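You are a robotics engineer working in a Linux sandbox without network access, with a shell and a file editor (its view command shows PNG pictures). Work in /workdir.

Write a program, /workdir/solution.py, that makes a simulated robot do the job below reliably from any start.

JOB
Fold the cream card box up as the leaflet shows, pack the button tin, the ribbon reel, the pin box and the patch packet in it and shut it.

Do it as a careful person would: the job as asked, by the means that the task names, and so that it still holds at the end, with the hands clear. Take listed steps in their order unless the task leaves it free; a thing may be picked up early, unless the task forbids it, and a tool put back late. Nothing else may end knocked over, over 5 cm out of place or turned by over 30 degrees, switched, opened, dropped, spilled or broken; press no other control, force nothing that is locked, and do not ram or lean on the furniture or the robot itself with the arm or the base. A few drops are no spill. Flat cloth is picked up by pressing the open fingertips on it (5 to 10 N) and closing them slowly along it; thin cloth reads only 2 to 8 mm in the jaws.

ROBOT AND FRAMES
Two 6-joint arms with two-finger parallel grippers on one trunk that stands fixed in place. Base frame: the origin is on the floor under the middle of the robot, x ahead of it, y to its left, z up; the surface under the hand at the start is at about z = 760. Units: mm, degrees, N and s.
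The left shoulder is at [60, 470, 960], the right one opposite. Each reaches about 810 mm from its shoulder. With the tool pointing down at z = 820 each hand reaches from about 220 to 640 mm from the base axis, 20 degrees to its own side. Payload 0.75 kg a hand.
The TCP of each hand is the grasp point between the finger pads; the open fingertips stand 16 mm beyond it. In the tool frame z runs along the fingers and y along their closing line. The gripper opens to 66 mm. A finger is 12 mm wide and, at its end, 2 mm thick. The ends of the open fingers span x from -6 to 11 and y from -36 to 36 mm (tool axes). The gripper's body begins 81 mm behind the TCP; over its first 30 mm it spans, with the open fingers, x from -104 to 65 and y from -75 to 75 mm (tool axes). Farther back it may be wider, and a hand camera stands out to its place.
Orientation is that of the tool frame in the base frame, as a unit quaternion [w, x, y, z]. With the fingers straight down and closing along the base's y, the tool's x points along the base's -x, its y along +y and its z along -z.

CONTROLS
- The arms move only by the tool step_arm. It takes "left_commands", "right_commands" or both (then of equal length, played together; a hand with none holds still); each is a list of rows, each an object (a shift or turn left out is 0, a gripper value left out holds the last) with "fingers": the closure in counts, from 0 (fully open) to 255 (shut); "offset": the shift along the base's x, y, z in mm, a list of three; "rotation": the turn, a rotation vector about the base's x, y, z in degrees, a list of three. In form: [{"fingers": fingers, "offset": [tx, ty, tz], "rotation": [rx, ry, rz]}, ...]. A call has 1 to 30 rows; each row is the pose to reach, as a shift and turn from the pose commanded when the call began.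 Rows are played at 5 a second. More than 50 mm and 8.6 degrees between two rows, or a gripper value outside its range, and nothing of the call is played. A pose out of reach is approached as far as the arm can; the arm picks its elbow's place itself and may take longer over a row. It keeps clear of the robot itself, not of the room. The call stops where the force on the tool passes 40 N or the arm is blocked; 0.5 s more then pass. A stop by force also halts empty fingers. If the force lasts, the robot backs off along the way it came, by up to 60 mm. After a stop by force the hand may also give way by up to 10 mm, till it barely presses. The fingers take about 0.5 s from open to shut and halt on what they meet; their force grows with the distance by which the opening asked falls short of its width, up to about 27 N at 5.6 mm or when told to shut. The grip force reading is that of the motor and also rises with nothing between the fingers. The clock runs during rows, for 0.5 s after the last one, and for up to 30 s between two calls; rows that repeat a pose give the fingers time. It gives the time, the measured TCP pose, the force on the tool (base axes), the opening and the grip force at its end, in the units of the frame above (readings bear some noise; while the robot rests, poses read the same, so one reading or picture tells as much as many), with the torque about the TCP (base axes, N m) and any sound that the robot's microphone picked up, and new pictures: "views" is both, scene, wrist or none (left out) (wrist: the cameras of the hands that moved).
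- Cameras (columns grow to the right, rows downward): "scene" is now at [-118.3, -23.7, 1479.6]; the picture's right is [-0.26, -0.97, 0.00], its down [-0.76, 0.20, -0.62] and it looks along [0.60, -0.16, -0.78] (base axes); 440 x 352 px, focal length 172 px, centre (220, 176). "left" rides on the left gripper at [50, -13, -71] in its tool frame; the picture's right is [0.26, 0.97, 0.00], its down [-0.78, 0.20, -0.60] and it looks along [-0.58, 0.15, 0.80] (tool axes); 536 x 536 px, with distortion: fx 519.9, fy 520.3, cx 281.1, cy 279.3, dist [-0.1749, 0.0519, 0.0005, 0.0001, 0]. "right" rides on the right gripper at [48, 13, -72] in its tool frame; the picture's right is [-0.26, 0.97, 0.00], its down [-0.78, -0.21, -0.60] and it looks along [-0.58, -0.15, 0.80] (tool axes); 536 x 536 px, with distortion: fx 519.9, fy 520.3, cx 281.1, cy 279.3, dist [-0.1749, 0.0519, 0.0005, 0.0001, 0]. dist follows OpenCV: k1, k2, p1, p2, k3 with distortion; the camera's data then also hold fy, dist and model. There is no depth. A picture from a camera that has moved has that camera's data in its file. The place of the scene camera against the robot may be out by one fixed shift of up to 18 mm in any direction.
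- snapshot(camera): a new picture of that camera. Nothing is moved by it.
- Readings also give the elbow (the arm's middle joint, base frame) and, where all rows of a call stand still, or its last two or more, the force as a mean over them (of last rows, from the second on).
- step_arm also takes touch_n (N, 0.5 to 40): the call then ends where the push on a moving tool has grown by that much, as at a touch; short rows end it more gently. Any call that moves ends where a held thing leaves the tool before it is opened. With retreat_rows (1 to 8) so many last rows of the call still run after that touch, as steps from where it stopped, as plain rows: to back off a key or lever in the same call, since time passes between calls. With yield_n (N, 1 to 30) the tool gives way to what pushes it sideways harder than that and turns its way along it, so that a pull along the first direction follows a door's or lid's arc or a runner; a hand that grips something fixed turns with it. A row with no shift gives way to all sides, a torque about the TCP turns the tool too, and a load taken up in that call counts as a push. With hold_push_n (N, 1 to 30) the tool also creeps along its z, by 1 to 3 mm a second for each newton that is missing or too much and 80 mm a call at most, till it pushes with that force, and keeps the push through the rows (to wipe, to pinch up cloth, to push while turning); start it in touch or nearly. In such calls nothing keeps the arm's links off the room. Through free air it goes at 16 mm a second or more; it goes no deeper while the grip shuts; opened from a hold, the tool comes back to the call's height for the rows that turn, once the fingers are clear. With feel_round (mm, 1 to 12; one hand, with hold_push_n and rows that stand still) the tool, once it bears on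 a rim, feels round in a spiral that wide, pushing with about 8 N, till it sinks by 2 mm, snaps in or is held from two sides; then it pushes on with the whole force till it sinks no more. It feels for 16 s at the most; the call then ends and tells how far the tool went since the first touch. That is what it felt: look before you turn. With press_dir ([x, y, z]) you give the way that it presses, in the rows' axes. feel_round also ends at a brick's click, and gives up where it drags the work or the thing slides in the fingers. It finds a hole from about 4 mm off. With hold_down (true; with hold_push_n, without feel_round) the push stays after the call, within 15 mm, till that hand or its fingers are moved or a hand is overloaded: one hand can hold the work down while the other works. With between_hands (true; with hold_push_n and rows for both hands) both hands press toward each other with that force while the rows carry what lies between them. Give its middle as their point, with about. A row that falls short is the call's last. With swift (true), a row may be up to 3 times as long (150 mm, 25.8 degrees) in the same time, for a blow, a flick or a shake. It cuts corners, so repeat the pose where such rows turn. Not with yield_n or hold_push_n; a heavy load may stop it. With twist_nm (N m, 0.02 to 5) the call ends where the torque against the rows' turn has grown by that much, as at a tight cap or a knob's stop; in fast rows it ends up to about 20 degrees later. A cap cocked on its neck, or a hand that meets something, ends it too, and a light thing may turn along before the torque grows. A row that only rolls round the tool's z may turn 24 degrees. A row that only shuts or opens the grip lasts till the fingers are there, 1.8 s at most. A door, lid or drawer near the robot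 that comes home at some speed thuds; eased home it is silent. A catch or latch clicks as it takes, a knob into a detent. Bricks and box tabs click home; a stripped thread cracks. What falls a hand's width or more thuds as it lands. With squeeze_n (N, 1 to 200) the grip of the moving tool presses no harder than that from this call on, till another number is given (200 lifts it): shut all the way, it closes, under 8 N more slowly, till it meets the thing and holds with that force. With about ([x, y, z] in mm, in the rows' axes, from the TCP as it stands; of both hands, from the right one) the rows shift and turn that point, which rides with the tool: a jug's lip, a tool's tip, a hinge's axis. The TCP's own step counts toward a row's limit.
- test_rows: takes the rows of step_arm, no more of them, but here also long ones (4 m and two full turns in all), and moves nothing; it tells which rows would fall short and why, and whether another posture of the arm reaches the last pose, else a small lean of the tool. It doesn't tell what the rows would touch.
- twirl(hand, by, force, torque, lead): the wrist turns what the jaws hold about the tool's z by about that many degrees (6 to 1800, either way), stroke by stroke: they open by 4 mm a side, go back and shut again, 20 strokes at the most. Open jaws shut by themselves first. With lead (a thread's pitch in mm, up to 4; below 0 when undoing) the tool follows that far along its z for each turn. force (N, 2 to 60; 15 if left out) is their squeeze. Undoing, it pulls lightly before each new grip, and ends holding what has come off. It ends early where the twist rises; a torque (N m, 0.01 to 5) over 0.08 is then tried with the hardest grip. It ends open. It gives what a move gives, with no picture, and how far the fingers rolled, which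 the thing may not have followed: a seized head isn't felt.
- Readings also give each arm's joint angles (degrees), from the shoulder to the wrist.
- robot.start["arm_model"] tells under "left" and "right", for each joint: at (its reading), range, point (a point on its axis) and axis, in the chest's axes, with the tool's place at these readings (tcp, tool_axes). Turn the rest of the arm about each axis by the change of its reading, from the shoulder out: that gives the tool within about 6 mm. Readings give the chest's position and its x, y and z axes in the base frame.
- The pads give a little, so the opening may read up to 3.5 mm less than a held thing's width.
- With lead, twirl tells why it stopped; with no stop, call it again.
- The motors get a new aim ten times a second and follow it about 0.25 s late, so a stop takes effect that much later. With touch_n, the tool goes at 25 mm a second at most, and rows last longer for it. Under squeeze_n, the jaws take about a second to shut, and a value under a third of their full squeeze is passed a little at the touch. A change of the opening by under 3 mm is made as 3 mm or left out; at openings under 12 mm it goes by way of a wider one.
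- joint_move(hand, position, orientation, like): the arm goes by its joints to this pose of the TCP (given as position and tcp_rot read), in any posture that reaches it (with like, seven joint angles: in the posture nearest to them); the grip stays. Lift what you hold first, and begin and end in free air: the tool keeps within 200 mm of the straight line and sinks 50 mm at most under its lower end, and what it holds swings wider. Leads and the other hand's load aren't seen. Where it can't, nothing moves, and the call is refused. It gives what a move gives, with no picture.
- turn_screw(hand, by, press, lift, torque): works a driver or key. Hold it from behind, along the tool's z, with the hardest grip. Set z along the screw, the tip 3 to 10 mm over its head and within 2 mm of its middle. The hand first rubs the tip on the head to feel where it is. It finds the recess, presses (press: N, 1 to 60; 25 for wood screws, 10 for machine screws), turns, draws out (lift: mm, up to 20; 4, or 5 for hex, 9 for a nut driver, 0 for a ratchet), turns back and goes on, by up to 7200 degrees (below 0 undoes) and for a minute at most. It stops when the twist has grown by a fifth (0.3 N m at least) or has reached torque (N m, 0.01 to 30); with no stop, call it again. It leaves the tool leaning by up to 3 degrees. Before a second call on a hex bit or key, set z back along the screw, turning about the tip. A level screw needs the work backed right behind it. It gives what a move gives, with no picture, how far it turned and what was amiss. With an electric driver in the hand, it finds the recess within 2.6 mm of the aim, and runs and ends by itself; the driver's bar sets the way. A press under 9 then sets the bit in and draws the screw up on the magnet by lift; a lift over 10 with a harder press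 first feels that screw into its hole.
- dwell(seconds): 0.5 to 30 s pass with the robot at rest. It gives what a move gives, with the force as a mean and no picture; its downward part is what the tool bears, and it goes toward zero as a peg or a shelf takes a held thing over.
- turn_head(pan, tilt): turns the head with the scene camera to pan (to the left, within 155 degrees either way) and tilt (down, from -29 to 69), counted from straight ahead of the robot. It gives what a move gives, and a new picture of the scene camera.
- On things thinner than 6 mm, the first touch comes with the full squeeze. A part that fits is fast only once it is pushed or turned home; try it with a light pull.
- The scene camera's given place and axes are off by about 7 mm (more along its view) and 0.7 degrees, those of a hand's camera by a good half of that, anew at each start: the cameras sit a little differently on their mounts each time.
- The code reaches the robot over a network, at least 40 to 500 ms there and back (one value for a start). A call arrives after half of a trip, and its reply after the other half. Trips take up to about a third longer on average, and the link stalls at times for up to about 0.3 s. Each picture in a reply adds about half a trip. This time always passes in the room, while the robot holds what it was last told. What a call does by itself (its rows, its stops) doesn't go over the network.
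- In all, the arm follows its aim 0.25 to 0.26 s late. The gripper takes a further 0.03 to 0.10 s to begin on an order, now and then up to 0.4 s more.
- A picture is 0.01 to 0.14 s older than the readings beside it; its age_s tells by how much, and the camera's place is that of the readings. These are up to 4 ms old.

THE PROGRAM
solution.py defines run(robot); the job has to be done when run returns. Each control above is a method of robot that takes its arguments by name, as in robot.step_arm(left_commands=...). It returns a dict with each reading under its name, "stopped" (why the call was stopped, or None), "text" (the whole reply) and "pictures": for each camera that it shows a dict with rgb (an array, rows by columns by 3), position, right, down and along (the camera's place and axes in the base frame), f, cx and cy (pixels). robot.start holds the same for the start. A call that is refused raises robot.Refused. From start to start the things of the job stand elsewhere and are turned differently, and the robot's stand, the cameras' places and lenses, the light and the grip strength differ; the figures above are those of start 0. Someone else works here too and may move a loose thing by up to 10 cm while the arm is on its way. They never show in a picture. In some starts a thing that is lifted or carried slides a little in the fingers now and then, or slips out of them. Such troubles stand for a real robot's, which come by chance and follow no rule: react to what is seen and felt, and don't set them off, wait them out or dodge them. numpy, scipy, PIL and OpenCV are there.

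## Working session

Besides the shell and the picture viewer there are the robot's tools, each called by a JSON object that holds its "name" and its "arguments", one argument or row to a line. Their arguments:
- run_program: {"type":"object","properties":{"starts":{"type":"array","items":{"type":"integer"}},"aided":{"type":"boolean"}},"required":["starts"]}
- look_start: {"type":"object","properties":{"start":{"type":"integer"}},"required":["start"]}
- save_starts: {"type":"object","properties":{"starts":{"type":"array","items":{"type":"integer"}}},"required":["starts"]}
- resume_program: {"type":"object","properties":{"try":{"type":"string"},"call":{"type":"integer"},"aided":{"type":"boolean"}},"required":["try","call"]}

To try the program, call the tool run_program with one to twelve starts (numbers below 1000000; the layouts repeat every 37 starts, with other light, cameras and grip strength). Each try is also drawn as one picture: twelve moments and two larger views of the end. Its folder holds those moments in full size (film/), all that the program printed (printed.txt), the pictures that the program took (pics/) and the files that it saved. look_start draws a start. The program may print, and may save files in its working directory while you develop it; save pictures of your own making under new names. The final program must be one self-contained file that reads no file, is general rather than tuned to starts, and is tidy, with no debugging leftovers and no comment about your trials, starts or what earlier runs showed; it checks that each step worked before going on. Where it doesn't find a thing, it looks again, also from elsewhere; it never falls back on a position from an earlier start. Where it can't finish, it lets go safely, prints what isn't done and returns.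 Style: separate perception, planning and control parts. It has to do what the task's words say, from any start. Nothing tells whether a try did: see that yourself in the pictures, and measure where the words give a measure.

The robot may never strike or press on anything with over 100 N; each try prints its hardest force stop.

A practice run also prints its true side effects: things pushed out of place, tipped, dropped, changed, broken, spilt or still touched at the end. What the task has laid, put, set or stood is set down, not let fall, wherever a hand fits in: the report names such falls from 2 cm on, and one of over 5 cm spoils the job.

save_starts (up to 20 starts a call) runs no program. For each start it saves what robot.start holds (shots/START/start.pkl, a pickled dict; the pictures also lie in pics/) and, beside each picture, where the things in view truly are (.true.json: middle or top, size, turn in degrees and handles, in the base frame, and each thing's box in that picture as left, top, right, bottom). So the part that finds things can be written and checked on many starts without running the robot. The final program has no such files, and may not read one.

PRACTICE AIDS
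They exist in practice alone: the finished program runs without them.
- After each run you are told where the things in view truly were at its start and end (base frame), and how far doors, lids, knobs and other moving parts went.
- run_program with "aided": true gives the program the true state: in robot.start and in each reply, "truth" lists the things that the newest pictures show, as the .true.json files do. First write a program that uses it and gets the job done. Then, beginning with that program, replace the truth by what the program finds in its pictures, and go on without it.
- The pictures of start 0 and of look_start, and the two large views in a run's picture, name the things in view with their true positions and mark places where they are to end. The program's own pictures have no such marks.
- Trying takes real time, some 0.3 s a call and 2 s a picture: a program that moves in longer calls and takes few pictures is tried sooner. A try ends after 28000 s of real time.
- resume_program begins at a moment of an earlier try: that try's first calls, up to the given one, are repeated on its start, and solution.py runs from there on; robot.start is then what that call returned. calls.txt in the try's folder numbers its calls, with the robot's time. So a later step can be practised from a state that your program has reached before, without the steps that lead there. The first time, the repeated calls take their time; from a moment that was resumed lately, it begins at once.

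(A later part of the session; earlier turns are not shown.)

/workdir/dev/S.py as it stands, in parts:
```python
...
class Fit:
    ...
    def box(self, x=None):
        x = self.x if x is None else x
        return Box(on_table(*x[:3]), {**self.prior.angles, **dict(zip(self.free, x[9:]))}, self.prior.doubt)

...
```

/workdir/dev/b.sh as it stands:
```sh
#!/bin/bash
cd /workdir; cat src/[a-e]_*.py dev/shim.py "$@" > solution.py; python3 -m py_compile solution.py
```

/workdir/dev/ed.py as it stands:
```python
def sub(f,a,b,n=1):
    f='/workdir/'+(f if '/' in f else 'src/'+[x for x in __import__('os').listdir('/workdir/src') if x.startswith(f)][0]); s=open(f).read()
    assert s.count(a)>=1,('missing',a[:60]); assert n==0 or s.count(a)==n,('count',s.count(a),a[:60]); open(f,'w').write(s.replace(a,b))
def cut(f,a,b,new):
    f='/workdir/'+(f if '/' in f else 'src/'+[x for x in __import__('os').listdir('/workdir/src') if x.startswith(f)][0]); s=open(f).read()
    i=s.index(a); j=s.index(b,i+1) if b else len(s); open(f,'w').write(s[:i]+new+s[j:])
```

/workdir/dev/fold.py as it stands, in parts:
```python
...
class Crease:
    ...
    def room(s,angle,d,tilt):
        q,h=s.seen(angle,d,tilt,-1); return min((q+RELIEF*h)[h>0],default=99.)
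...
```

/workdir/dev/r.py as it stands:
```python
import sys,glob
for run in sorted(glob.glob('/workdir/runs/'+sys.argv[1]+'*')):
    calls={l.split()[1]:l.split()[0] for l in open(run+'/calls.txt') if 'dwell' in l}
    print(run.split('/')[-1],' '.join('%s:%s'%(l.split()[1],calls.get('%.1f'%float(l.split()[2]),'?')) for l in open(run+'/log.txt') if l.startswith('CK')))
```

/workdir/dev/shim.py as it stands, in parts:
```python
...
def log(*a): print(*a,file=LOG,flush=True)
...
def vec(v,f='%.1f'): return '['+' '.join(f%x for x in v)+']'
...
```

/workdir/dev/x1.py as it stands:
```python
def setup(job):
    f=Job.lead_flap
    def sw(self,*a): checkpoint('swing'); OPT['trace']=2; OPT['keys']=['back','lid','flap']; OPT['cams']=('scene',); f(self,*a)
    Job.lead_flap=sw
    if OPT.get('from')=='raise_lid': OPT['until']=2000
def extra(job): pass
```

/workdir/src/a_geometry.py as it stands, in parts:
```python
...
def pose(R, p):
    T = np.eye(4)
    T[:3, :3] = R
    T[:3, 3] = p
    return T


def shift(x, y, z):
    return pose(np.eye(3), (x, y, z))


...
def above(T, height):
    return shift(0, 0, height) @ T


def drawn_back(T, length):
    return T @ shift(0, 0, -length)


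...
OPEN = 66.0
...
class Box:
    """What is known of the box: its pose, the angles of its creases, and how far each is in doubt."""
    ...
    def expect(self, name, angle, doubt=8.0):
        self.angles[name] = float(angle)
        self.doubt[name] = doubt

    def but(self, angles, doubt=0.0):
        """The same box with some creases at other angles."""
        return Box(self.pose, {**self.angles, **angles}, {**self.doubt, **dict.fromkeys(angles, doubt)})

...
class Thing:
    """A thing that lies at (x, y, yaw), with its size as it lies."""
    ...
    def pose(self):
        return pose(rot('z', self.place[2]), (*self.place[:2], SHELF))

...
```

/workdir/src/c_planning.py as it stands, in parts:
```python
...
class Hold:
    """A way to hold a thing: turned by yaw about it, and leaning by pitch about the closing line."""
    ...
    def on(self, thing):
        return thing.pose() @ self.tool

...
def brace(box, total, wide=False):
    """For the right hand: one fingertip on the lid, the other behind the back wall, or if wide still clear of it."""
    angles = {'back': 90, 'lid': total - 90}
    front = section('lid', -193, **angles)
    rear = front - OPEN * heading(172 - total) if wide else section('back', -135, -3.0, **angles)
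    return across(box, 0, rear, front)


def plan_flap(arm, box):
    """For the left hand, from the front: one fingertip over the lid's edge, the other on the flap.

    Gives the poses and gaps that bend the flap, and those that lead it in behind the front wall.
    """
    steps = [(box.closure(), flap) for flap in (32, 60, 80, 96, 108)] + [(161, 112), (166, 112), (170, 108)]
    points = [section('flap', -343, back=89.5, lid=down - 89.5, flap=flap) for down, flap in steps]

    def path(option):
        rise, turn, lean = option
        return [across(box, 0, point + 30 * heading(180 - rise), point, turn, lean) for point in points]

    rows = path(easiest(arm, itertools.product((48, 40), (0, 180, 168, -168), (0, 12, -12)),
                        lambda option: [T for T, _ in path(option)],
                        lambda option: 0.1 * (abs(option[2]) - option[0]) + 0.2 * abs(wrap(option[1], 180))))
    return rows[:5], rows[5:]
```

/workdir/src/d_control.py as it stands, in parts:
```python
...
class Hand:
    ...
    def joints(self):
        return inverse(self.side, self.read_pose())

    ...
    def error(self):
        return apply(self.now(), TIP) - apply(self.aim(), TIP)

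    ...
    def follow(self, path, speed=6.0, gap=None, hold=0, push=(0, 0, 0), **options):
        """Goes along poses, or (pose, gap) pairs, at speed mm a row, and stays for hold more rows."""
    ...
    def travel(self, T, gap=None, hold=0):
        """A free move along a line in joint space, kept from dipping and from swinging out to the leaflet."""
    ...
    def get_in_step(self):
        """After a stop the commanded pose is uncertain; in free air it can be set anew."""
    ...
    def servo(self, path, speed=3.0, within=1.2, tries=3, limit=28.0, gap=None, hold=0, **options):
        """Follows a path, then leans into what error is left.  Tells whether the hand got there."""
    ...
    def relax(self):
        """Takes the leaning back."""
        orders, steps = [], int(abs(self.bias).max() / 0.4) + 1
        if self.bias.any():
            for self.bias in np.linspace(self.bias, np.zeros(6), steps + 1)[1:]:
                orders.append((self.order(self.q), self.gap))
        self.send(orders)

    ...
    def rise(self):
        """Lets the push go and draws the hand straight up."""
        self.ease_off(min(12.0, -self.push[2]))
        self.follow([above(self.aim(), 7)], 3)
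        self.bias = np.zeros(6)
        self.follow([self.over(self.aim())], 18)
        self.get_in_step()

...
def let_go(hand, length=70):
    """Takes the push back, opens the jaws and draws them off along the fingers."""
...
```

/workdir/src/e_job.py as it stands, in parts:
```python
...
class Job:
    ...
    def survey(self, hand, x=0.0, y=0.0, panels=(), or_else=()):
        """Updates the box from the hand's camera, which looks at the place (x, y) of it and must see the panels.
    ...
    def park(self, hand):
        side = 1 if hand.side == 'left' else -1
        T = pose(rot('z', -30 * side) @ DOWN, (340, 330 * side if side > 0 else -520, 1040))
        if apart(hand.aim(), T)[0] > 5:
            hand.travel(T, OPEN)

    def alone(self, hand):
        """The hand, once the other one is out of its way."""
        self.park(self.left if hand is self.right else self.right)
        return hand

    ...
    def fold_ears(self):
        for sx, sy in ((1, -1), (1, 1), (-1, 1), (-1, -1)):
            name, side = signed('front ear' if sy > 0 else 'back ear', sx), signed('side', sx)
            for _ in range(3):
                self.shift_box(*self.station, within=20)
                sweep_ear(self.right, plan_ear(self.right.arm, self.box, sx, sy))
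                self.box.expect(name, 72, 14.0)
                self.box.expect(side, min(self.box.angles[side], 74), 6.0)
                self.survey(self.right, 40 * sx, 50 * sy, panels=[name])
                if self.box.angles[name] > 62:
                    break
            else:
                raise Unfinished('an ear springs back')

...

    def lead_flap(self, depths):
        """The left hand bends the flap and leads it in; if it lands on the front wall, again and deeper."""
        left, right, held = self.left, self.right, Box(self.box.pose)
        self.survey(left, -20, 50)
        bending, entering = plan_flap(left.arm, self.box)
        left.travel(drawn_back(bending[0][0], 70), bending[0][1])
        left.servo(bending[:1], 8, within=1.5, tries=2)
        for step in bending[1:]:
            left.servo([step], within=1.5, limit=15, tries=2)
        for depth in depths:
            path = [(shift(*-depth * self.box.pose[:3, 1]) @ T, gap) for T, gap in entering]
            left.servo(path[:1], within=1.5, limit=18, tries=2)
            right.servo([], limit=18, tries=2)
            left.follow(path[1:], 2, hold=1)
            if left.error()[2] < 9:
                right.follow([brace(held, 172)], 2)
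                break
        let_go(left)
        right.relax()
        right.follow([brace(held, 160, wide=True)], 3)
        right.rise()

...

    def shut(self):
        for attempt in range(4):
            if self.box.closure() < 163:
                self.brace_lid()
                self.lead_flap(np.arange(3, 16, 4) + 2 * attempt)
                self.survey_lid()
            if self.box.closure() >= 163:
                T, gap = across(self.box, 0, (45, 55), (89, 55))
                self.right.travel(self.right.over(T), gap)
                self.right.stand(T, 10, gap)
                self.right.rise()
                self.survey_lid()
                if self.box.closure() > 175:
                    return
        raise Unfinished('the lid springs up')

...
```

{"name": "resume_program", "arguments": {
  "try": "085_start3",
  "call": 1126,
  "aided": true
}}

```text
start 3: the program ran to its end; ended at 2439 s after 88 calls; force stops 1, the hardest at 40 N; side effects: none; picture: runs/087_start3/film.png
truly, at the start (base frame, mm): cream card box middle [382.0, -309.0, 761.0], turned -178.0 degrees; button tin middle [350.0, 54.0, 774.0], turned 126.0 degrees; cream card box inside top [382.0, -310.0, 763.0], turned -178.0 degrees; ribbon reel middle [370.0, 174.0, 774.0], turned 126.0 degrees; pin box middle [300.0, 124.0, 773.0], turned 126.0 degrees; patch packet middle [420.0, 104.0, 774.0], turned 126.0 degrees; cream card box front wall middle [377.0, -191.0, 761.0], turned to -0.0 degrees (shut 90.0, open 0.0); cream card box wall top middle [375.0, -163.0, 761.0], turned to -0.0 degrees (shut 90.0, open 0.0); cream card box inner wall middle [374.0, -134.0, 761.0], turned to 0.0 degrees (shut 90.0, open 0.0); cream card box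 right front ear middle [255.0, -196.0, 761.0], turned to 0.0 degrees (shut 90.0, open 0.0); cream card box left front ear middle [499.0, -186.0, 761.0], turned to -0.0 degrees (shut 90.0, open 0.0); cream card box right side middle [260.0, -314.0, 761.0], turned to 0.0 degrees (shut 90.0, open 0.0); wooden tray middle [360.0, 114.0, 766.0], turned 126.0 degrees; cream card box left side middle [504.0, -303.0, 761.0], turned to -0.0 degrees (shut 90.0, open 0.0); cream card box back wall middle [387.0, -426.0, 761.0], turned to -0.0 degrees (shut 90.0, open 0.0); cream card box right back ear middle [265.0, -430.0, 761.0], turned to 0.0 degrees (shut 90.0, open 0.0)
truly, at the end (base frame, mm): cream card box middle [368.0, -128.0, 761.0], turned 170.0 degrees; button tin middle [326.0, -166.0, 773.0], turned -29.0 degrees; cream card box inside top [367.0, -130.0, 763.0], turned 170.0 degrees; ribbon reel middle [398.0, -105.0, 773.0], turned 123.0 degrees; pin box middle [395.0, -177.0, 772.0], turned -10.0 degrees; patch packet middle [338.0, -94.0, 773.0], turned -9.0 degrees; cream card box back wall middle [350.0, -234.0, 782.0], turned to 52.9 degrees (shut 90.0, open 0.0); cream card box lid middle [351.0, -225.0, 885.0], turned to 53.5 degrees (shut 90.0, open 0.0); cream card box left back ear middle [420.0, -226.0, 787.0], turned to 90.8 degrees (shut 90.0, open 0.0); cream card box left lid wing middle [442.0, -220.0, 883.0], turned to 99.0 degrees (shut 90.0, open 0.0); cream card box right back ear middle [286.0, -202.0, 787.0], turned to 93.8 degrees (shut 90.0, open 0.0); cream card box right lid wing middle [266.0, -190.0, 883.0], turned to 96.1 degrees (shut 90.0, open 0.0); cream card box lid flap middle [359.0, -180.0, 968.0], turned to 74.0 degrees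 (shut 90.0, open 0.0); cream card box wall top middle [383.0, -41.0, 813.0], turned to 81.3 degrees (shut 90.0, open 0.0); cream card box left side middle [463.0, -145.0, 787.0], turned to 89.6 degrees (shut 90.0, open 0.0); wooden tray middle [360.0, 114.0, 766.0], turned 126.0 degrees
truly, parts that move: cream card box front wall turns from 90 (shut) to 0 (open) degrees: -0 at the start, -0.7 to 95 on the way, 89.5 at the end; cream card box wall top turns from 90 (shut) to 0 (open) degrees: -0 at the start, -0 to 83.3 on the way, 81.3 at the end; cream card box inner wall turns from 90 (shut) to 0 (open) degrees: 0 at the start, 0 to 154.1 on the way, 97.8 at the end; cream card box right front ear turns from 90 (shut) to 0 (open) degrees: 0 at the start, -26.1 to 150.9 on the way, 89.6 at the end; cream card box left front ear turns from 90 (shut) to 0 (open) degrees: -0 at the start, -39.9 to 144.2 on the way, 89.6 at the end; cream card box right side turns from 90 (shut) to 0 (open) degrees: 0 at the start, 0 to 148.2 on the way, 90.3 at the end; cream card box left side turns from 90 (shut) to 0 (open) degrees: -0 at the start, -0 to 150.4 on the way, 89.6 at the end; cream card box back wall turns from 90 (shut) to 0 (open) degrees: -0 at the start, -2 to 90.5 on the way, 52.9 at the end
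FAIL the box is not seen as it should be
```

```bash
cd /workdir && cut -c1-150 runs/087_start3/log.txt | head -60
```

```text
RESUME /workdir/runs/085_start3/ck_pack.pkl
 t2212 l v101 [386 -216 -4] [-7 -1 -0] 0.80/532 
 t2228 r v102 [388 -215 -4] [-6 1 -0] 0.61/374 
CK swing 2273.8 top=81 s-=90 fe-=90 inner=98 front=90 be-=94 fe+=90 s+=90 back=90 w-=96 lid=65 be+=91 w+=99 flap=51
   p0 l [-187 146 230] [-133 183 231] F [0 -1 2] g66.1/0 [5 5 0] back=90 lid=65 flap=51
 t2280 l v103 [388 -215 -4] [-5 -4 -0] 0.71/409 
   p0 l [-13 138 174] [-13 115 194] F [4 -4 -1] g30.1/0 [5 4 0] back=90 lid=65 flap=51
   s1 l [-0 93 121] [-0 70 140] F [-3 4 0] g30.1/0 [5 4 0] back=90 lid=65 flap=51
   s1 l [1 89 111] [1 66 130] F [-3 5 1] g30.1/0 [6 3 0] back=89 lid=68 flap=58
   s5 l [4 84 102] [4 61 122] F [1 2 1] g30.1/1 [8 3 -1] back=88 lid=69 flap=76
   s3 l [3 77 99] [3 54 119] F [0 4 3] g30.4/1 [8 3 -1] back=87 lid=70 flap=94
   s2 l [2 71 97] [2 48 116] F [1 6 0] g30.4/1 [8 3 -1] back=86 lid=72 flap=108
   s4 l [-3 69 79] [-2 45 99] F [-3 9 2] g30.4/1 [5 3 0] back=86 lid=78 flap=121
   s3 r [-0 -92 43] [-0 -48 70] F [0 -5 -0] g51.8/1 [5 3 0] back=86 lid=78 flap=122
   p0 l [-7 70 55] [-7 46 75] F [2 2 2] g30.8/2 [3 3 2] back=87 lid=85 flap=124
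   p0 r [4 -91 49] [3 -41 66] F [-2 -5 -2] g52.1/2 [5 2 3] back=87 lid=86 flap=125
   p0 l [-7 71 54] [-7 47 73] F [1 4 2] g30.8/3 [5 2 3] back=87 lid=86 flap=125
   p0 l [-1 76 52] [-1 52 71] F [-1 3 2] g30.8/3 [8 6 1] back=87 lid=87 flap=125
   p0 l [-12 113 124] [-12 90 144] F [3 -4 -1] g30.1/0 [7 10 1] back=88 lid=75 flap=74
   p0 r [0 -112 59] [0 -50 72] F [1 0 -1] g63.7/0 [7 10 1] back=84 lid=69 flap=74
   p0 r [0 -112 59] [0 -50 72] F [1 0 -1] g63.7/0 [7 10 1] back=84 lid=69 flap=74
   p0 r [0 -113 65] [0 -51 78] F [1 -0 -3] g63.7/0 [7 10 1] back=83 lid=63 flap=74
   p0 r [0 -111 153] [-0 -49 166] F [-0 -1 -2] g63.7/0 [7 11 1] back=60 lid=57 flap=74
   p0 l [-105 512 264] [-76 571 264] F [3 -1 0] g66.1/0 [7 11 1] back=60 lid=57 flap=74
   p0 r [-106 -43 167] [-143 9 167] F [1 3 -1] g63.7/0 [-33 39 -10] back=62 lid=60 flap=74
   p0 r [-83 -120 224] [-140 -92 224] F [2 1 -0] g63.7/0 [-30 39 -9] back=52 lid=53 flap=74
 t2357 r v112(x2) [360 -227 -12] [-1 -53 1] 0.46/150 back=52(+23 0.4) lid=53(-17 0.6) flap=74(-21 0.6)
  closure 112 back=52 lid=53 flap=74
   p0 r [2 -106 236] [1 -92 247] F [3 -0 0] g17.8/0 [-11 52 -1] back=52 lid=53 flap=74
   s5 r [5 -8 91] [5 8 98] F [-4 -5 11] g17.8/1 [-12 92 2] back=62 lid=61 flap=74
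   p0 r [-2 -112 54] [-3 -48 69] F [2 1 -2] g66.1/0 [-14 98 2] back=53 lid=54 flap=74
   s2 r [-1 -90 43] [-1 -45 71] F [-1 -0 -1] g52.8/0 [-14 98 2] back=53 lid=54 flap=74
CK swing 2396.5 top=81 s-=90 fe-=90 inner=98 front=90 be-=94 fe+=90 s+=90 back=53 w-=96 lid=54 be+=89 w+=99 flap=74
   p0 l [-200 210 178] [-141 240 178] F [-1 3 -0] g66.1/0 [-14 98 2] back=53 lid=54 flap=74
   p0 l [-155 144 188] [-97 175 188] F [-4 6 -1] g66.1/0 [-14 98 2] back=53 lid=54 flap=74
   p0 l [-100 251 267] [-34 248 267] F [0 0 -0] g66.1/0 [-14 98 2] back=53 lid=54 flap=74
   p0 l [-132 185 205] [-68 198 205] F [-1 2 0] g66.1/0 [-14 98 2] back=53 lid=54 flap=74
   p0 l [-94 295 191] [-28 292 191] F [4 -4 -0] g66.1/0 [-14 98 2] back=53 lid=54 flap=74
 t2438 l v119(x5) [360 -227 -12] [-8 -99 -2] 0.46/150 lid=54(+14 0.6) flap=74(-21 0.6)
FAIL Unfinished('the box is not seen as it should be') [('shut', 2100), ('sw', 2262), ('lead_flap', 2070), ('survey', 2172), ('survey', 1752)]
END 2438.2 top=81 s-=90 fe-=90 inner=98 front=90 be-=94 fe+=90 s+=90 back=53 w-=96 lid=54 be+=91 w+=99 flap=74
```

```bash
cd /workdir/dev && cat > p1.py <<'E'
from ed import *
sub('c',"for flap in (32, 60, 80, 96, 108)] + [(161, 112), (166, 112), (170, 108)]","for flap in (32, 60, 78, 90, 99)] + [(160, 101), (166, 101), (172, 98)]")
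cut('e','    def lead_flap(self, depths):','    def shut(self):','''    def lead_flap(self):
        """The left hand bends the flap and leads it in.

        The flap's spring is what keeps the box shut, so it is bent no farther than it takes to pass the front wall.
        """
        left, right, held = self.left, self.right, Box(self.box.pose)
        inward = -self.box.pose[:3, 1]
        self.survey(left, -20, 50)
        bending, entering = plan_flap(left.arm, self.box)
        left.travel(drawn_back(bending[0][0], 70), bending[0][1])
        left.servo(bending[:1], 8, within=1.5, tries=2)
        for step in bending[1:]:
            left.servo([step], within=1.5, limit=15, tries=2)
        for depth in range(0, 19, 3):
            path = [(shift(*depth * inward) @ T, gap) for T, gap in entering]
            left.servo(path[:1], within=1.5, limit=18, tries=2)
            right.servo([], limit=18, tries=2)
            left.follow(path[1:], 2, hold=1)
            if left.error()[2] < 12:  # else the flap has landed on the wall
                right.follow([brace(held, 174)], 2)
                break
        let_go(left)
        right.relax()
        clear, gap = brace(held, 160, wide=True)
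        right.follow([(clear, gap)], 3)
        self.room.height = 225.0
        right.follow([shift(*30 * inward + (0, 0, 35)) @ clear, shift(*110 * inward + (0, 0, 90)) @ clear], 10)
        right.rise()

    def survey_lid(self):
        """Sees whether the lid has stayed down or sprung up."""
        sprung = self.box.but({'back': 55.0, 'lid': 55.0, 'flap': 60.0}, 12.0)
        self.box = self.box.but({'back': 88.0, 'flap': 90.0})
        self.box.expect('lid', 88, 5.5)
        self.survey(self.alone(self.right), 0, 30, or_else=[sprung])

''')
sub('e',"                self.lead_flap(np.arange(3, 16, 4) + 2 * attempt)\n","                self.lead_flap()\n")
sub('e',"for attempt in range(4):","for _ in range(3):")
E
python3 p1.py; ./b.sh dev/x1.py; python3 r.py 087
```

```text
087_start3 swing:1150 swing:1204
```

{"name": "resume_program", "arguments": {
  "try": "085_start3",
  "call": 1126,
  "aided": true
}}

```text
start 3: the program ran to its end; ended at 2441 s after 106 calls; force stops 0; side effects: none; picture: runs/088_start3/film.png
truly, at the start (base frame, mm): cream card box middle [382.0, -309.0, 761.0], turned -178.0 degrees; button tin middle [350.0, 54.0, 774.0], turned 126.0 degrees; cream card box inside top [382.0, -310.0, 763.0], turned -178.0 degrees; ribbon reel middle [370.0, 174.0, 774.0], turned 126.0 degrees; pin box middle [300.0, 124.0, 773.0], turned 126.0 degrees; patch packet middle [420.0, 104.0, 774.0], turned 126.0 degrees; cream card box front wall middle [377.0, -191.0, 761.0], turned to -0.0 degrees (shut 90.0, open 0.0); cream card box wall top middle [375.0, -163.0, 761.0], turned to -0.0 degrees (shut 90.0, open 0.0); cream card box inner wall middle [374.0, -134.0, 761.0], turned to 0.0 degrees (shut 90.0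, open 0.0); cream card box right front ear middle [255.0, -196.0, 761.0], turned to 0.0 degrees (shut 90.0, open 0.0); cream card box left front ear middle [499.0, -186.0, 761.0], turned to -0.0 degrees (shut 90.0, open 0.0); cream card box right side middle [260.0, -314.0, 761.0], turned to 0.0 degrees (shut 90.0, open 0.0); wooden tray middle [360.0, 114.0, 766.0], turned 126.0 degrees; cream card box left side middle [504.0, -303.0, 761.0], turned to -0.0 degrees (shut 90.0, open 0.0); cream card box back wall middle [387.0, -426.0, 761.0], turned to -0.0 degrees (shut 90.0, open 0.0); cream card box right back ear middle [265.0, -430.0, 761.0], turned to 0.0 degrees (shut 90.0, open 0.0)
truly, at the end (base frame, mm): cream card box middle [393.0, -202.0, 761.0], turned 176.0 degrees; cream card box inside top [393.0, -204.0, 763.0], turned 176.0 degrees; patch packet middle [361.0, -170.0, 773.0], turned -3.0 degrees; cream card box wall top middle [399.0, -114.0, 813.0], turned to 81.3 degrees (shut 90.0, open 0.0); cream card box lid middle [393.0, -209.0, 809.0], turned to 94.5 degrees (shut 90.0, open 0.0); cream card box right front ear middle [332.0, -110.0, 787.0], turned to 89.6 degrees (shut 90.0, open 0.0); blue shorts middle [319.0, 391.0, 791.0], its own corners (two of the hem, then the upper outer ends) [[270.0, 407.0, 761.0], [312.0, 291.0, 761.0], [353.0, 340.0, 761.0], [350.0, 385.0, 761.0]], the middle of its top edge [412.0, 421.0, 765.0], 26% lying open; cream card box right lid wing middle [303.0, -201.0, 789.0], turned to 96.0 degrees (shut 90.0, open 0.0); cream card box right side middle [297.0, -196.0, 787.0], turned to 90.3 degrees (shut 90.0, open 0.0); cream card box inner wall middle [399.0, -117.0, 788.0], turned to 97.8 degrees (shut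 90.0, open 0.0); cream card box front wall middle [399.0, -110.0, 787.0], turned to 89.5 degrees (shut 90.0, open 0.0); cream card box lid flap middle [398.0, -122.0, 785.0], turned to 85.3 degrees (shut 90.0, open 0.0); cream card box right back ear middle [320.0, -286.0, 787.0], turned to 89.5 degrees (shut 90.0, open 0.0); cream card box back wall middle [387.0, -294.0, 787.0], turned to 87.7 degrees (shut 90.0, open 0.0); cream card box left lid wing middle [482.0, -212.0, 789.0], turned to 98.6 degrees (shut 90.0, open 0.0); cream card box left side middle [490.0, -208.0, 787.0], turned to 89.6 degrees (shut 90.0, open 0.0)
truly, parts that move: cream card box front wall turns from 90 (shut) to 0 (open) degrees: -0 at the start, -0 to 90.3 on the way, 89.5 at the end; cream card box wall top turns from 90 (shut) to 0 (open) degrees: -0 at the start, -0 to 81.4 on the way, 81.3 at the end; cream card box inner wall turns from 90 (shut) to 0 (open) degrees: 0 at the start, 0 to 97.8 on the way, 97.8 at the end; cream card box right front ear turns from 90 (shut) to 0 (open) degrees: 0 at the start, 0 to 89.8 on the way, 89.6 at the end; cream card box left front ear turns from 90 (shut) to 0 (open) degrees: -0 at the start, -0 to 89.8 on the way, 89.6 at the end; cream card box right side turns from 90 (shut) to 0 (open) degrees: 0 at the start, 0 to 90.4 on the way, 90.3 at the end; cream card box left side turns from 90 (shut) to 0 (open) degrees: -0 at the start, -0 to 89.7 on the way, 89.6 at the end; cream card box back wall turns from 90 (shut) to 0 (open) degrees: -0 at the start, -0 to 90.5 on the way, 87.7 at the end
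FAIL the lid springs up
```

{"name": "resume_program", "arguments": {
  "try": "085_start11",
  "call": 915,
  "aided": true
}}

```text
start 11: the program ran to its end; ended at 2001 s after 90 calls; force stops 3, the hardest at 44 N; side effects: thread was pushed out of place; picture: runs/089_start11/film.png
truly, at the start (base frame, mm): cream card box middle [392.0, -350.0, 762.0], turned -164.0 degrees; button tin middle [407.0, 32.0, 774.0], turned 109.0 degrees; cream card box inside top [393.0, -351.0, 763.0], turned -164.0 degrees; ribbon reel middle [461.0, 142.0, 774.0], turned 109.0 degrees; pin box middle [379.0, 114.0, 773.0], turned 109.0 degrees; patch packet middle [489.0, 60.0, 774.0], turned 109.0 degrees; wooden tray middle [434.0, 87.0, 766.0], turned 109.0 degrees; cream card box wall top middle [353.0, -209.0, 761.0], turned to 0.0 degrees (shut 90.0, open 0.0); cream card box front wall middle [360.0, -237.0, 761.0], turned to 0.0 degrees (shut 90.0, open 0.0); cream card box inner wall middle [345.0, -182.0, 761.0], turned to 0.0 degrees (shut 90.0, open 0.0); cream card box left front ear middle [478.0, -203.0, 762.0], turned to -0.0 degrees (shut 90.0, open 0.0); blue shorts middle [369.0, 341.0, 791.0], its own corners (two of the hem, then the upper outer ends) [[320.0, 357.0, 761.0], [362.0, 241.0, 761.0], [403.0, 290.0, 761.0], [400.0, 335.0, 761.0]], the middle of its top edge [462.0, 371.0, 765.0], 26% lying open; cream card box right front ear middle [243.0, -270.0, 761.0], turned to 0.0 degrees (shut 90.0, open 0.0); cream card box left side middle [510.0, -316.0, 762.0], turned to -0.0 degrees (shut 90.0, open 0.0); cream card box right side middle [275.0, -383.0, 761.0], turned to 0.0 degrees (shut 90.0, open 0.0);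 cream card box back wall middle [424.0, -463.0, 762.0], turned to 0.1 degrees (shut 90.0, open 0.0)
truly, at the end (base frame, mm): cream card box middle [406.0, -215.0, 761.0], turned 171.0 degrees; button tin middle [364.0, -249.0, 773.0], turned -37.0 degrees; cream card box inside top [406.0, -217.0, 763.0], turned 171.0 degrees; ribbon reel middle [461.0, 142.0, 774.0], turned 109.0 degrees; pin box middle [380.0, 114.0, 773.0], turned 109.0 degrees; patch packet middle [489.0, 60.0, 774.0], turned 109.0 degrees; wooden tray middle [434.0, 87.0, 766.0], turned 109.0 degrees; cream card box lid flap middle [360.0, -504.0, 887.0], turned to 48.4 degrees (shut 90.0, open 0.0); cream card box wall top middle [425.0, -96.0, 806.0], turned to 56.6 degrees (shut 90.0, open 0.0); cream card box inner wall middle [421.0, -119.0, 822.0], turned to 37.5 degrees (shut 90.0, open 0.0); cream card box front wall middle [423.0, -110.0, 782.0], turned to 54.6 degrees (shut 90.0, open 0.0); blue shorts middle [369.0, 341.0, 791.0], its own corners (two of the hem, then the upper outer ends) [[320.0, 357.0, 761.0], [362.0, 241.0, 761.0], [403.0, 290.0, 761.0], [400.0, 335.0, 761.0]], the middle of its top edge [462.0, 371.0, 765.0], 26% lying open; cream card box lid middle [372.0, -426.0, 823.0], turned to 9.7 degrees (shut 90.0, open 0.0); cream card box right lid wing middle [280.0, -404.0, 842.0], turned to 81.2 degrees (shut 90.0, open 0.0); cream card box left lid wing middle [464.0, -434.0, 842.0], turned to 90.6 degrees (shut 90.0, open 0.0); red t-shirt middle [586.0, 350.0, 792.0], its own corners (two of the hem, then the upper outer ends) [[507.0, 346.0, 761.0], [579.0, 354.0, 761.0], [635.0, 252.0, 761.0], [531.0, 427.0, 761.0]], the middle of its top edge [670.0, 328.0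, 765.0], 20% lying open
truly, parts that move: cream card box wall top turns from 90 (shut) to 0 (open) degrees: 0 at the start, 0 to 105.8 on the way, 56.6 at the end; cream card box front wall turns from 90 (shut) to 0 (open) degrees: 0 at the start, -0.6 to 95.9 on the way, 54.6 at the end; cream card box inner wall turns from 90 (shut) to 0 (open) degrees: 0 at the start, -1.2 to 70 on the way, 37.5 at the end; cream card box left front ear turns from 90 (shut) to 0 (open) degrees: -0 at the start, -35.9 to 143.6 on the way, 82.6 at the end; cream card box right front ear turns from 90 (shut) to 0 (open) degrees: 0 at the start, -23.3 to 151.4 on the way, 82.6 at the end; cream card box left side turns from 90 (shut) to 0 (open) degrees: -0 at the start, -0 to 150.8 on the way, 82.9 at the end; cream card box right side turns from 90 (shut) to 0 (open) degrees: 0 at the start, 0 to 147.1 on the way, 82.9 at the end; cream card box back wall turns from 90 (shut) to 0 (open) degrees: 0.1 at the start, -3.1 to 20.5 on the way, 20.5 at the end
FAIL time
```

```bash
cd /workdir && cut -c1-150 runs/088_start3/log.txt | grep -v "^   p0 r" | head -40;  cut -c1-170 runs/089_start11/log.txt
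```

```text
RESUME /workdir/runs/085_start3/ck_pack.pkl
 t2212 l v101 [386 -216 -4] [-7 -1 -0] 0.80/533 
 t2231 r v102 [386 -215 -4] [-7 0 -0] 0.64/372 
CK swing 2278.6 top=81 s-=90 fe-=90 inner=98 front=90 be-=94 s+=90 back=90 be+=91 fe+=90 w-=96 lid=65 w+=99 flap=50
   p0 l [-186 147 231] [-132 184 231] F [-2 6 -2] g65.8/0 [7 4 0] back=90 lid=65 flap=50
 t2285 l v103 [387 -215 -4] [-6 -4 -0] 0.73/405 
   p0 l [-13 116 192] [-13 138 173] F [4 -4 -0] g29.7/0 [5 4 0] back=90 lid=65 flap=50
   s1 l [0 71 138] [0 94 119] F [-3 4 0] g29.7/0 [5 4 0] back=90 lid=66 flap=50
   s3 l [1 68 124] [1 90 105] F [1 0 0] g29.7/0 [5 3 0] back=89 lid=69 flap=59
   s2 l [2 61 121] [2 84 102] F [-2 6 2] g30.1/0 [6 4 0] back=87 lid=71 flap=76
   s3 l [2 57 115] [2 80 96] F [2 2 2] g30.1/1 [6 3 0] back=86 lid=74 flap=86
   s2 l [2 53 116] [2 76 97] F [-3 8 2] g30.1/1 [6 3 0] back=85 lid=73 flap=95
   s5 l [-1 55 100] [-1 78 81] F [-2 8 1] g30.1/1 [4 3 1] back=86 lid=78 flap=98
   s3 r [-1 -92 43] [-1 -48 71] F [-1 -4 -2] g52.1/2 [4 3 1] back=86 lid=78 flap=100
   p0 l [-3 56 72] [-3 79 52] F [-0 6 6] g30.1/0 [3 4 1] back=87 lid=86 flap=108
   p0 l [-2 56 72] [-2 79 52] F [0 5 7] g30.1/1 [5 3 2] back=87 lid=87 flap=109
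   p0 l [-1 56 71] [-1 79 52] F [-4 6 7] g29.7/0 [6 3 2] back=87 lid=87 flap=112
   p0 l [-13 102 123] [-13 124 104] F [4 -4 -1] g29.7/0 [6 13 0] back=87 lid=84 flap=92
   p0 l [-105 511 263] [-77 570 263] F [2 -2 0] g65.8/0 [6 13 0] back=87 lid=84 flap=92
 t2348 r v111 [384 -203 -4] [-10 -1 0] 0.69/234 be-=90(+5 0.0) flap=92(-32 0.2)
  closure 172 back=87 lid=84 flap=92
   s1 r [0 46 61] [0 89 61] F [1 1 3] g43.8/0 [10 2 -0] back=87 lid=89 flap=90
   p-7 r [-1 43 54] [-1 87 54] F [-1 -0 10] g43.8/0 [10 2 -0] back=88 lid=92 flap=88
   p-7 r [-1 43 54] [-1 87 54] F [-1 -0 10] g43.8/0 [10 2 -0] back=88 lid=92 flap=88
 t2378 r v113 [386 -206 -3] [-7 -4 1] 0.70/250 be-=90(+5 0.0) lid=92(-16 0.7)
  closure 163 back=88 lid=92 flap=88
   s3 r [-1 44 59] [-1 88 59] F [-3 -2 -0] g43.8/0 [7 5 -1] back=88 lid=92 flap=88
   p-7 r [-1 44 52] [-1 88 52] F [-0 0 7] g43.8/0 [7 5 -1] back=88 lid=93 flap=87
   p-9 r [-1 44 52] [-1 88 52] F [1 -1 13] g43.4/0 [7 5 -1] back=88 lid=93 flap=87
   p-9 r [-1 44 52] [-1 88 52] F [1 -1 13] g43.4/0 [7 5 -1] back=88 lid=93 flap=87
 t2408 r v115 [386 -209 -4] [-7 -7 0] 0.62/255 be-=90(+5 0.0) lid=93(-14 0.7)
  closure 166 back=88 lid=93 flap=87
   s1 r [0 44 61] [0 88 61] F [0 0 1] g43.8/0 [6 7 -0] back=88 lid=93 flap=87
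   p-7 r [-2 43 50] [-2 86 50] F [1 1 2] g43.8/0 [6 7 -0] back=88 lid=94 flap=86
   p-12 r [-3 41 48] [-3 85 47] F [2 0 6] g43.8/0 [6 7 -0] back=88 lid=94 flap=85
   p-14 r [-3 41 48] [-3 85 47] F [0 0 9] g43.8/0 [6 7 -0] back=88 lid=94 flap=85
   p-12 r [-3 41 48] [-3 85 47] F [1 1 12] g43.8/0 [6 7 -0] back=88 lid=94 flap=85
 t2440 r v117 [387 -207 -3] [-6 -5 1] 0.67/244 be-=90(+5 0.0) lid=94(-20 0.7)
  closure 163 back=88 lid=94 flap=85
FAIL Unfinished('the lid springs up') [('shut', 2117)]
RESUME /workdir/runs/085_start11/ck_raise_lid.pkl
 t1840 things v78 packet[478 65 109][-11 5] tin[396 36 -5][-11 4]
 t1851 things v79 tin[396 34 -6][-11 2]
  lower blocked at [4.4 2.8 15.7] F [-4.6 -5.5 18.3]
  take button tin r 270 c3 False g66.0/0
 t1870 things v80 reel[449 149 1][-12 7] box[367 118 109][-13 4] packet[478 64 110][-11 3] tin[431 54 3][-11 3]
 t1882 things v81 tin[430 54 6][-12 3]
  take button tin r 210 c6 True g46.8/12
  put [355 -247 -128] True g56.7
 t1921 things v82 tin[356 -246 0][-8 3]
 t1923 r v83 [398 -213 -9] [-8 2 0] 0.50/348 s-=83(+19 0.7)
 t1938 things v84 reel[447 143 -5][-14 1] box[366 115 109][-14 1] packet[476 62 108][-13 2]
 t1941 things v85 box[366 115 109][-14 1] packet[476 61 109][-13 1]
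  lower blocked at [6.9 -3.8 61.9] F [1.1 0.1 1.7]
  take pin box l 180 c0 False g57.7/0
 t1957 things v86 box[367 114 108][-13 0] packet[477 60 108][-12 0]
 t1960 things v87 box[366 115 109][-14 1] packet[476 61 109][-13 1]
  lower blocked at [8.6 -3.0 61.3] F [0.1 -0.7 2.1]
  take pin box l 180 c0 False g57.4/0
 t1977 things v88 box[368 114 109][-12 -0] packet[477 61 108][-12 1]
 t1980 things v89 box[366 114 109][-14 0] packet[476 61 109][-13 1]
  lower blocked at [8.0 -3.0 61.5] F [1.1 -0.5 1.1]
  take pin box l 180 c0 False g59.8/0
 t1996 things v90 box[367 114 109][-13 -0] packet[477 61 109][-12 1]
 t1999 things v91 box[366 115 109][-14 1]
FAIL Unfinished('time') [('pack', 2026), ('move_thing', 2004), ('take', 2210), ('take', 1658), ('servo', 2226), ('servo', 1436), ('follow', 2220), ('follow', 1403), ('sen
END 2001.0 w-=81 lid=10 flap=48 be-=91 back=20 w+=91 s-=83 be+=91 s+=83 top=57 front=55 inner=38 fe+=83 fe-=83
```

```bash
cd /workdir/dev && cat > x2.py <<'E'
def setup(job): OPT['before']='pack'
def extra(job):
    L=job.left; job.park(job.right); th=Thing('pin box',(366,115,109)); h=Hold(th,180,0); T=above(h.on(th),70)
    log('park err',vec(L.error()),L.in_step,vec(L.bias),vec(L.slack),vec(L.push))
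    L.travel(T,OPEN,hold=2); log('err',vec(L.error()),vec(L.q),vec(L.joints()-L.q)); log(job.link.reply['text'][:600])
    L.in_step=False; L.get_in_step(); log('err',vec(L.error()),vec(L.joints()-L.q))
    L.follow([above(T,-20)],7); log('err',vec(L.error()),vec(L.joints()-L.q))
E
./b.sh dev/x2.py; python3 -c "
import cv2,numpy as np
a=[cv2.imread('../runs/088_start3/v113.png'),cv2.imread('../runs/088_start3/v111.png')]
cv2.imwrite('../v/a.png',np.hstack(a))"
```

```text
(no output)
```

{"name": "resume_program", "arguments": {
  "try": "085_start11",
  "call": 915,
  "aided": true
}}

```text
start 11: the program ran to its end; ended at 1839 s after 4 calls; force stops 0; side effects: thread was pushed out of place; picture: runs/090_start11/film.png
truly, at the start (base frame, mm): cream card box middle [392.0, -350.0, 762.0], turned -164.0 degrees; button tin middle [407.0, 32.0, 774.0], turned 109.0 degrees; cream card box inside top [393.0, -351.0, 763.0], turned -164.0 degrees; ribbon reel middle [461.0, 142.0, 774.0], turned 109.0 degrees; pin box middle [379.0, 114.0, 773.0], turned 109.0 degrees; patch packet middle [489.0, 60.0, 774.0], turned 109.0 degrees; wooden tray middle [434.0, 87.0, 766.0], turned 109.0 degrees; cream card box wall top middle [353.0, -209.0, 761.0], turned to 0.0 degrees (shut 90.0, open 0.0); cream card box front wall middle [360.0, -237.0, 761.0], turned to 0.0 degrees (shut 90.0, open 0.0); cream card box inner wall middle [345.0, -182.0, 761.0], turned to 0.0 degrees (shut 90.0, open 0.0); cream card box left front ear middle [478.0, -203.0, 762.0], turned to -0.0 degrees (shut 90.0, open 0.0); blue shorts middle [369.0, 341.0, 791.0], its own corners (two of the hem, then the upper outer ends) [[320.0, 357.0, 761.0], [362.0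, 241.0, 761.0], [403.0, 290.0, 761.0], [400.0, 335.0, 761.0]], the middle of its top edge [462.0, 371.0, 765.0], 26% lying open; cream card box right front ear middle [243.0, -270.0, 761.0], turned to 0.0 degrees (shut 90.0, open 0.0); cream card box left side middle [510.0, -316.0, 762.0], turned to -0.0 degrees (shut 90.0, open 0.0); cream card box right side middle [275.0, -383.0, 761.0], turned to 0.0 degrees (shut 90.0, open 0.0); cream card box back wall middle [424.0, -463.0, 762.0], turned to 0.1 degrees (shut 90.0, open 0.0)
truly, at the end (base frame, mm): cream card box middle [406.0, -215.0, 761.0], turned 171.0 degrees; button tin middle [407.0, 32.0, 774.0], turned 109.0 degrees; cream card box inside top [406.0, -216.0, 763.0], turned 171.0 degrees; ribbon reel middle [461.0, 142.0, 774.0], turned 109.0 degrees; pin box middle [419.0, 104.0, 773.0], turned 108.0 degrees; patch packet middle [489.0, 60.0, 774.0], turned 109.0 degrees; wooden tray middle [434.0, 87.0, 766.0], turned 109.0 degrees; cream card box lid flap middle [360.0, -504.0, 887.0], turned to 48.4 degrees (shut 90.0, open 0.0); cream card box inner wall middle [423.0, -107.0, 820.0], turned to 37.5 degrees (shut 90.0, open 0.0); cream card box front wall middle [424.0, -106.0, 779.0], turned to 43.7 degrees (shut 90.0, open 0.0); blue shorts middle [369.0, 341.0, 791.0], its own corners (two of the hem, then the upper outer ends) [[320.0, 357.0, 761.0], [362.0, 241.0, 761.0], [403.0, 290.0, 761.0], [400.0, 335.0, 761.0]], the middle of its top edge [462.0, 371.0, 765.0], 26% lying open; cream card box lid middle [372.0, -426.0, 823.0], turned to 9.7 degrees (shut 90.0, open 0.0); cream card box right lid wing middle [280.0, -404.0, 842.0], turned to 81.2 degrees (shut 90.0, open 0.0);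 cream card box left lid wing middle [464.0, -434.0, 842.0], turned to 90.6 degrees (shut 90.0, open 0.0); red t-shirt middle [586.0, 350.0, 792.0], its own corners (two of the hem, then the upper outer ends) [[507.0, 346.0, 761.0], [579.0, 354.0, 761.0], [635.0, 252.0, 761.0], [531.0, 427.0, 761.0]], the middle of its top edge [670.0, 328.0, 765.0], 20% lying open; cream card box right side middle [308.0, -199.0, 787.0], turned to 83.3 degrees (shut 90.0, open 0.0)
truly, parts that move: cream card box wall top turns from 90 (shut) to 0 (open) degrees: 0 at the start, 0 to 56.5 on the way, 56.5 at the end; cream card box front wall turns from 90 (shut) to 0 (open) degrees: 0 at the start, 0 to 43.7 on the way, 43.7 at the end; cream card box inner wall turns from 90 (shut) to 0 (open) degrees: 0 at the start, 0 to 37.5 on the way, 37.5 at the end; cream card box left front ear turns from 90 (shut) to 0 (open) degrees: -0 at the start, -0 to -0 on the way, -0 at the end; cream card box right front ear turns from 90 (shut) to 0 (open) degrees: 0 at the start, 0 to 82.6 on the way, 82.6 at the end; cream card box left side turns from 90 (shut) to 0 (open) degrees: -0 at the start, -0 to -0 on the way, -0 at the end; cream card box right side turns from 90 (shut) to 0 (open) degrees: 0 at the start, 0 to 83.3 on the way, 83.3 at the end; cream card box back wall turns from 90 (shut) to 0 (open) degrees: 0.1 at the start, 0.1 to 20.5 on the way, 20.5 at the end
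```

```bash
cd /workdir && cut -c1-700 runs/090_start11/log.txt
```

```text
RESUME /workdir/runs/085_start11/ck_raise_lid.pkl
park err [8.4 1.1 18.4] True [0.0 0.0 0.0 0.0 0.0 0.0] [1.0 -1.0 1.0 1.0 1.0 1.0] [0.0 0.0 0.0]
err [10.6 -2.3 16.4] [-47.0 31.3 84.2 -3.4 63.9 20.9] [-0.3 0.1 -3.6 2.6 3.2 -1.9]
time_s: 1836.8
left_position: [389.0, 109.3, 872.8]
left_tcp_rot: [0.006, 0.545, 0.838, -0.008]
left_wrist_force: [-2.2, 2.3, -0.8]
left_mean force: [-1.79, 2.22, 0.3]
left_moment: [-0.02, 0.01, 0.05]
left_finger_gap: 65.7
left_grasp_force: 0.0
left_joint angles: [47.4, 31.4, 0.0, 80.7, 0.8, 67.1, -19.1]
left_elbow: [199.9, 317.9, 1184.9]
right_position: [348.2, -524.6, 1039.1]
right_tcp_rot: [0.017, -0.266, 0.964, -0.018]
right_wrist_force: [-1.8, 0.5, -0.9]
right_mean force: [-1.67, 0.23, -1.42]
right_moment: [-0.05, -0.06, 0.01]
right_finger_gap: 66.0
right_grasp_force: 0.2
right_joint angl
err [1.9 -3.9 1.5] [-0.3 0.3 -0.8 0.4 0.1 -0.1]
err [-1.3 -1.3 -0.5] [-0.4 0.1 -0.1 0.3 0.1 0.1]
END 1839.2 w-=81 lid=10 flap=48 be-=91 back=20 w+=91 s-=83 be+=91 top=56 front=44 inner=38 fe+=81 fe-=83 s+=86
```

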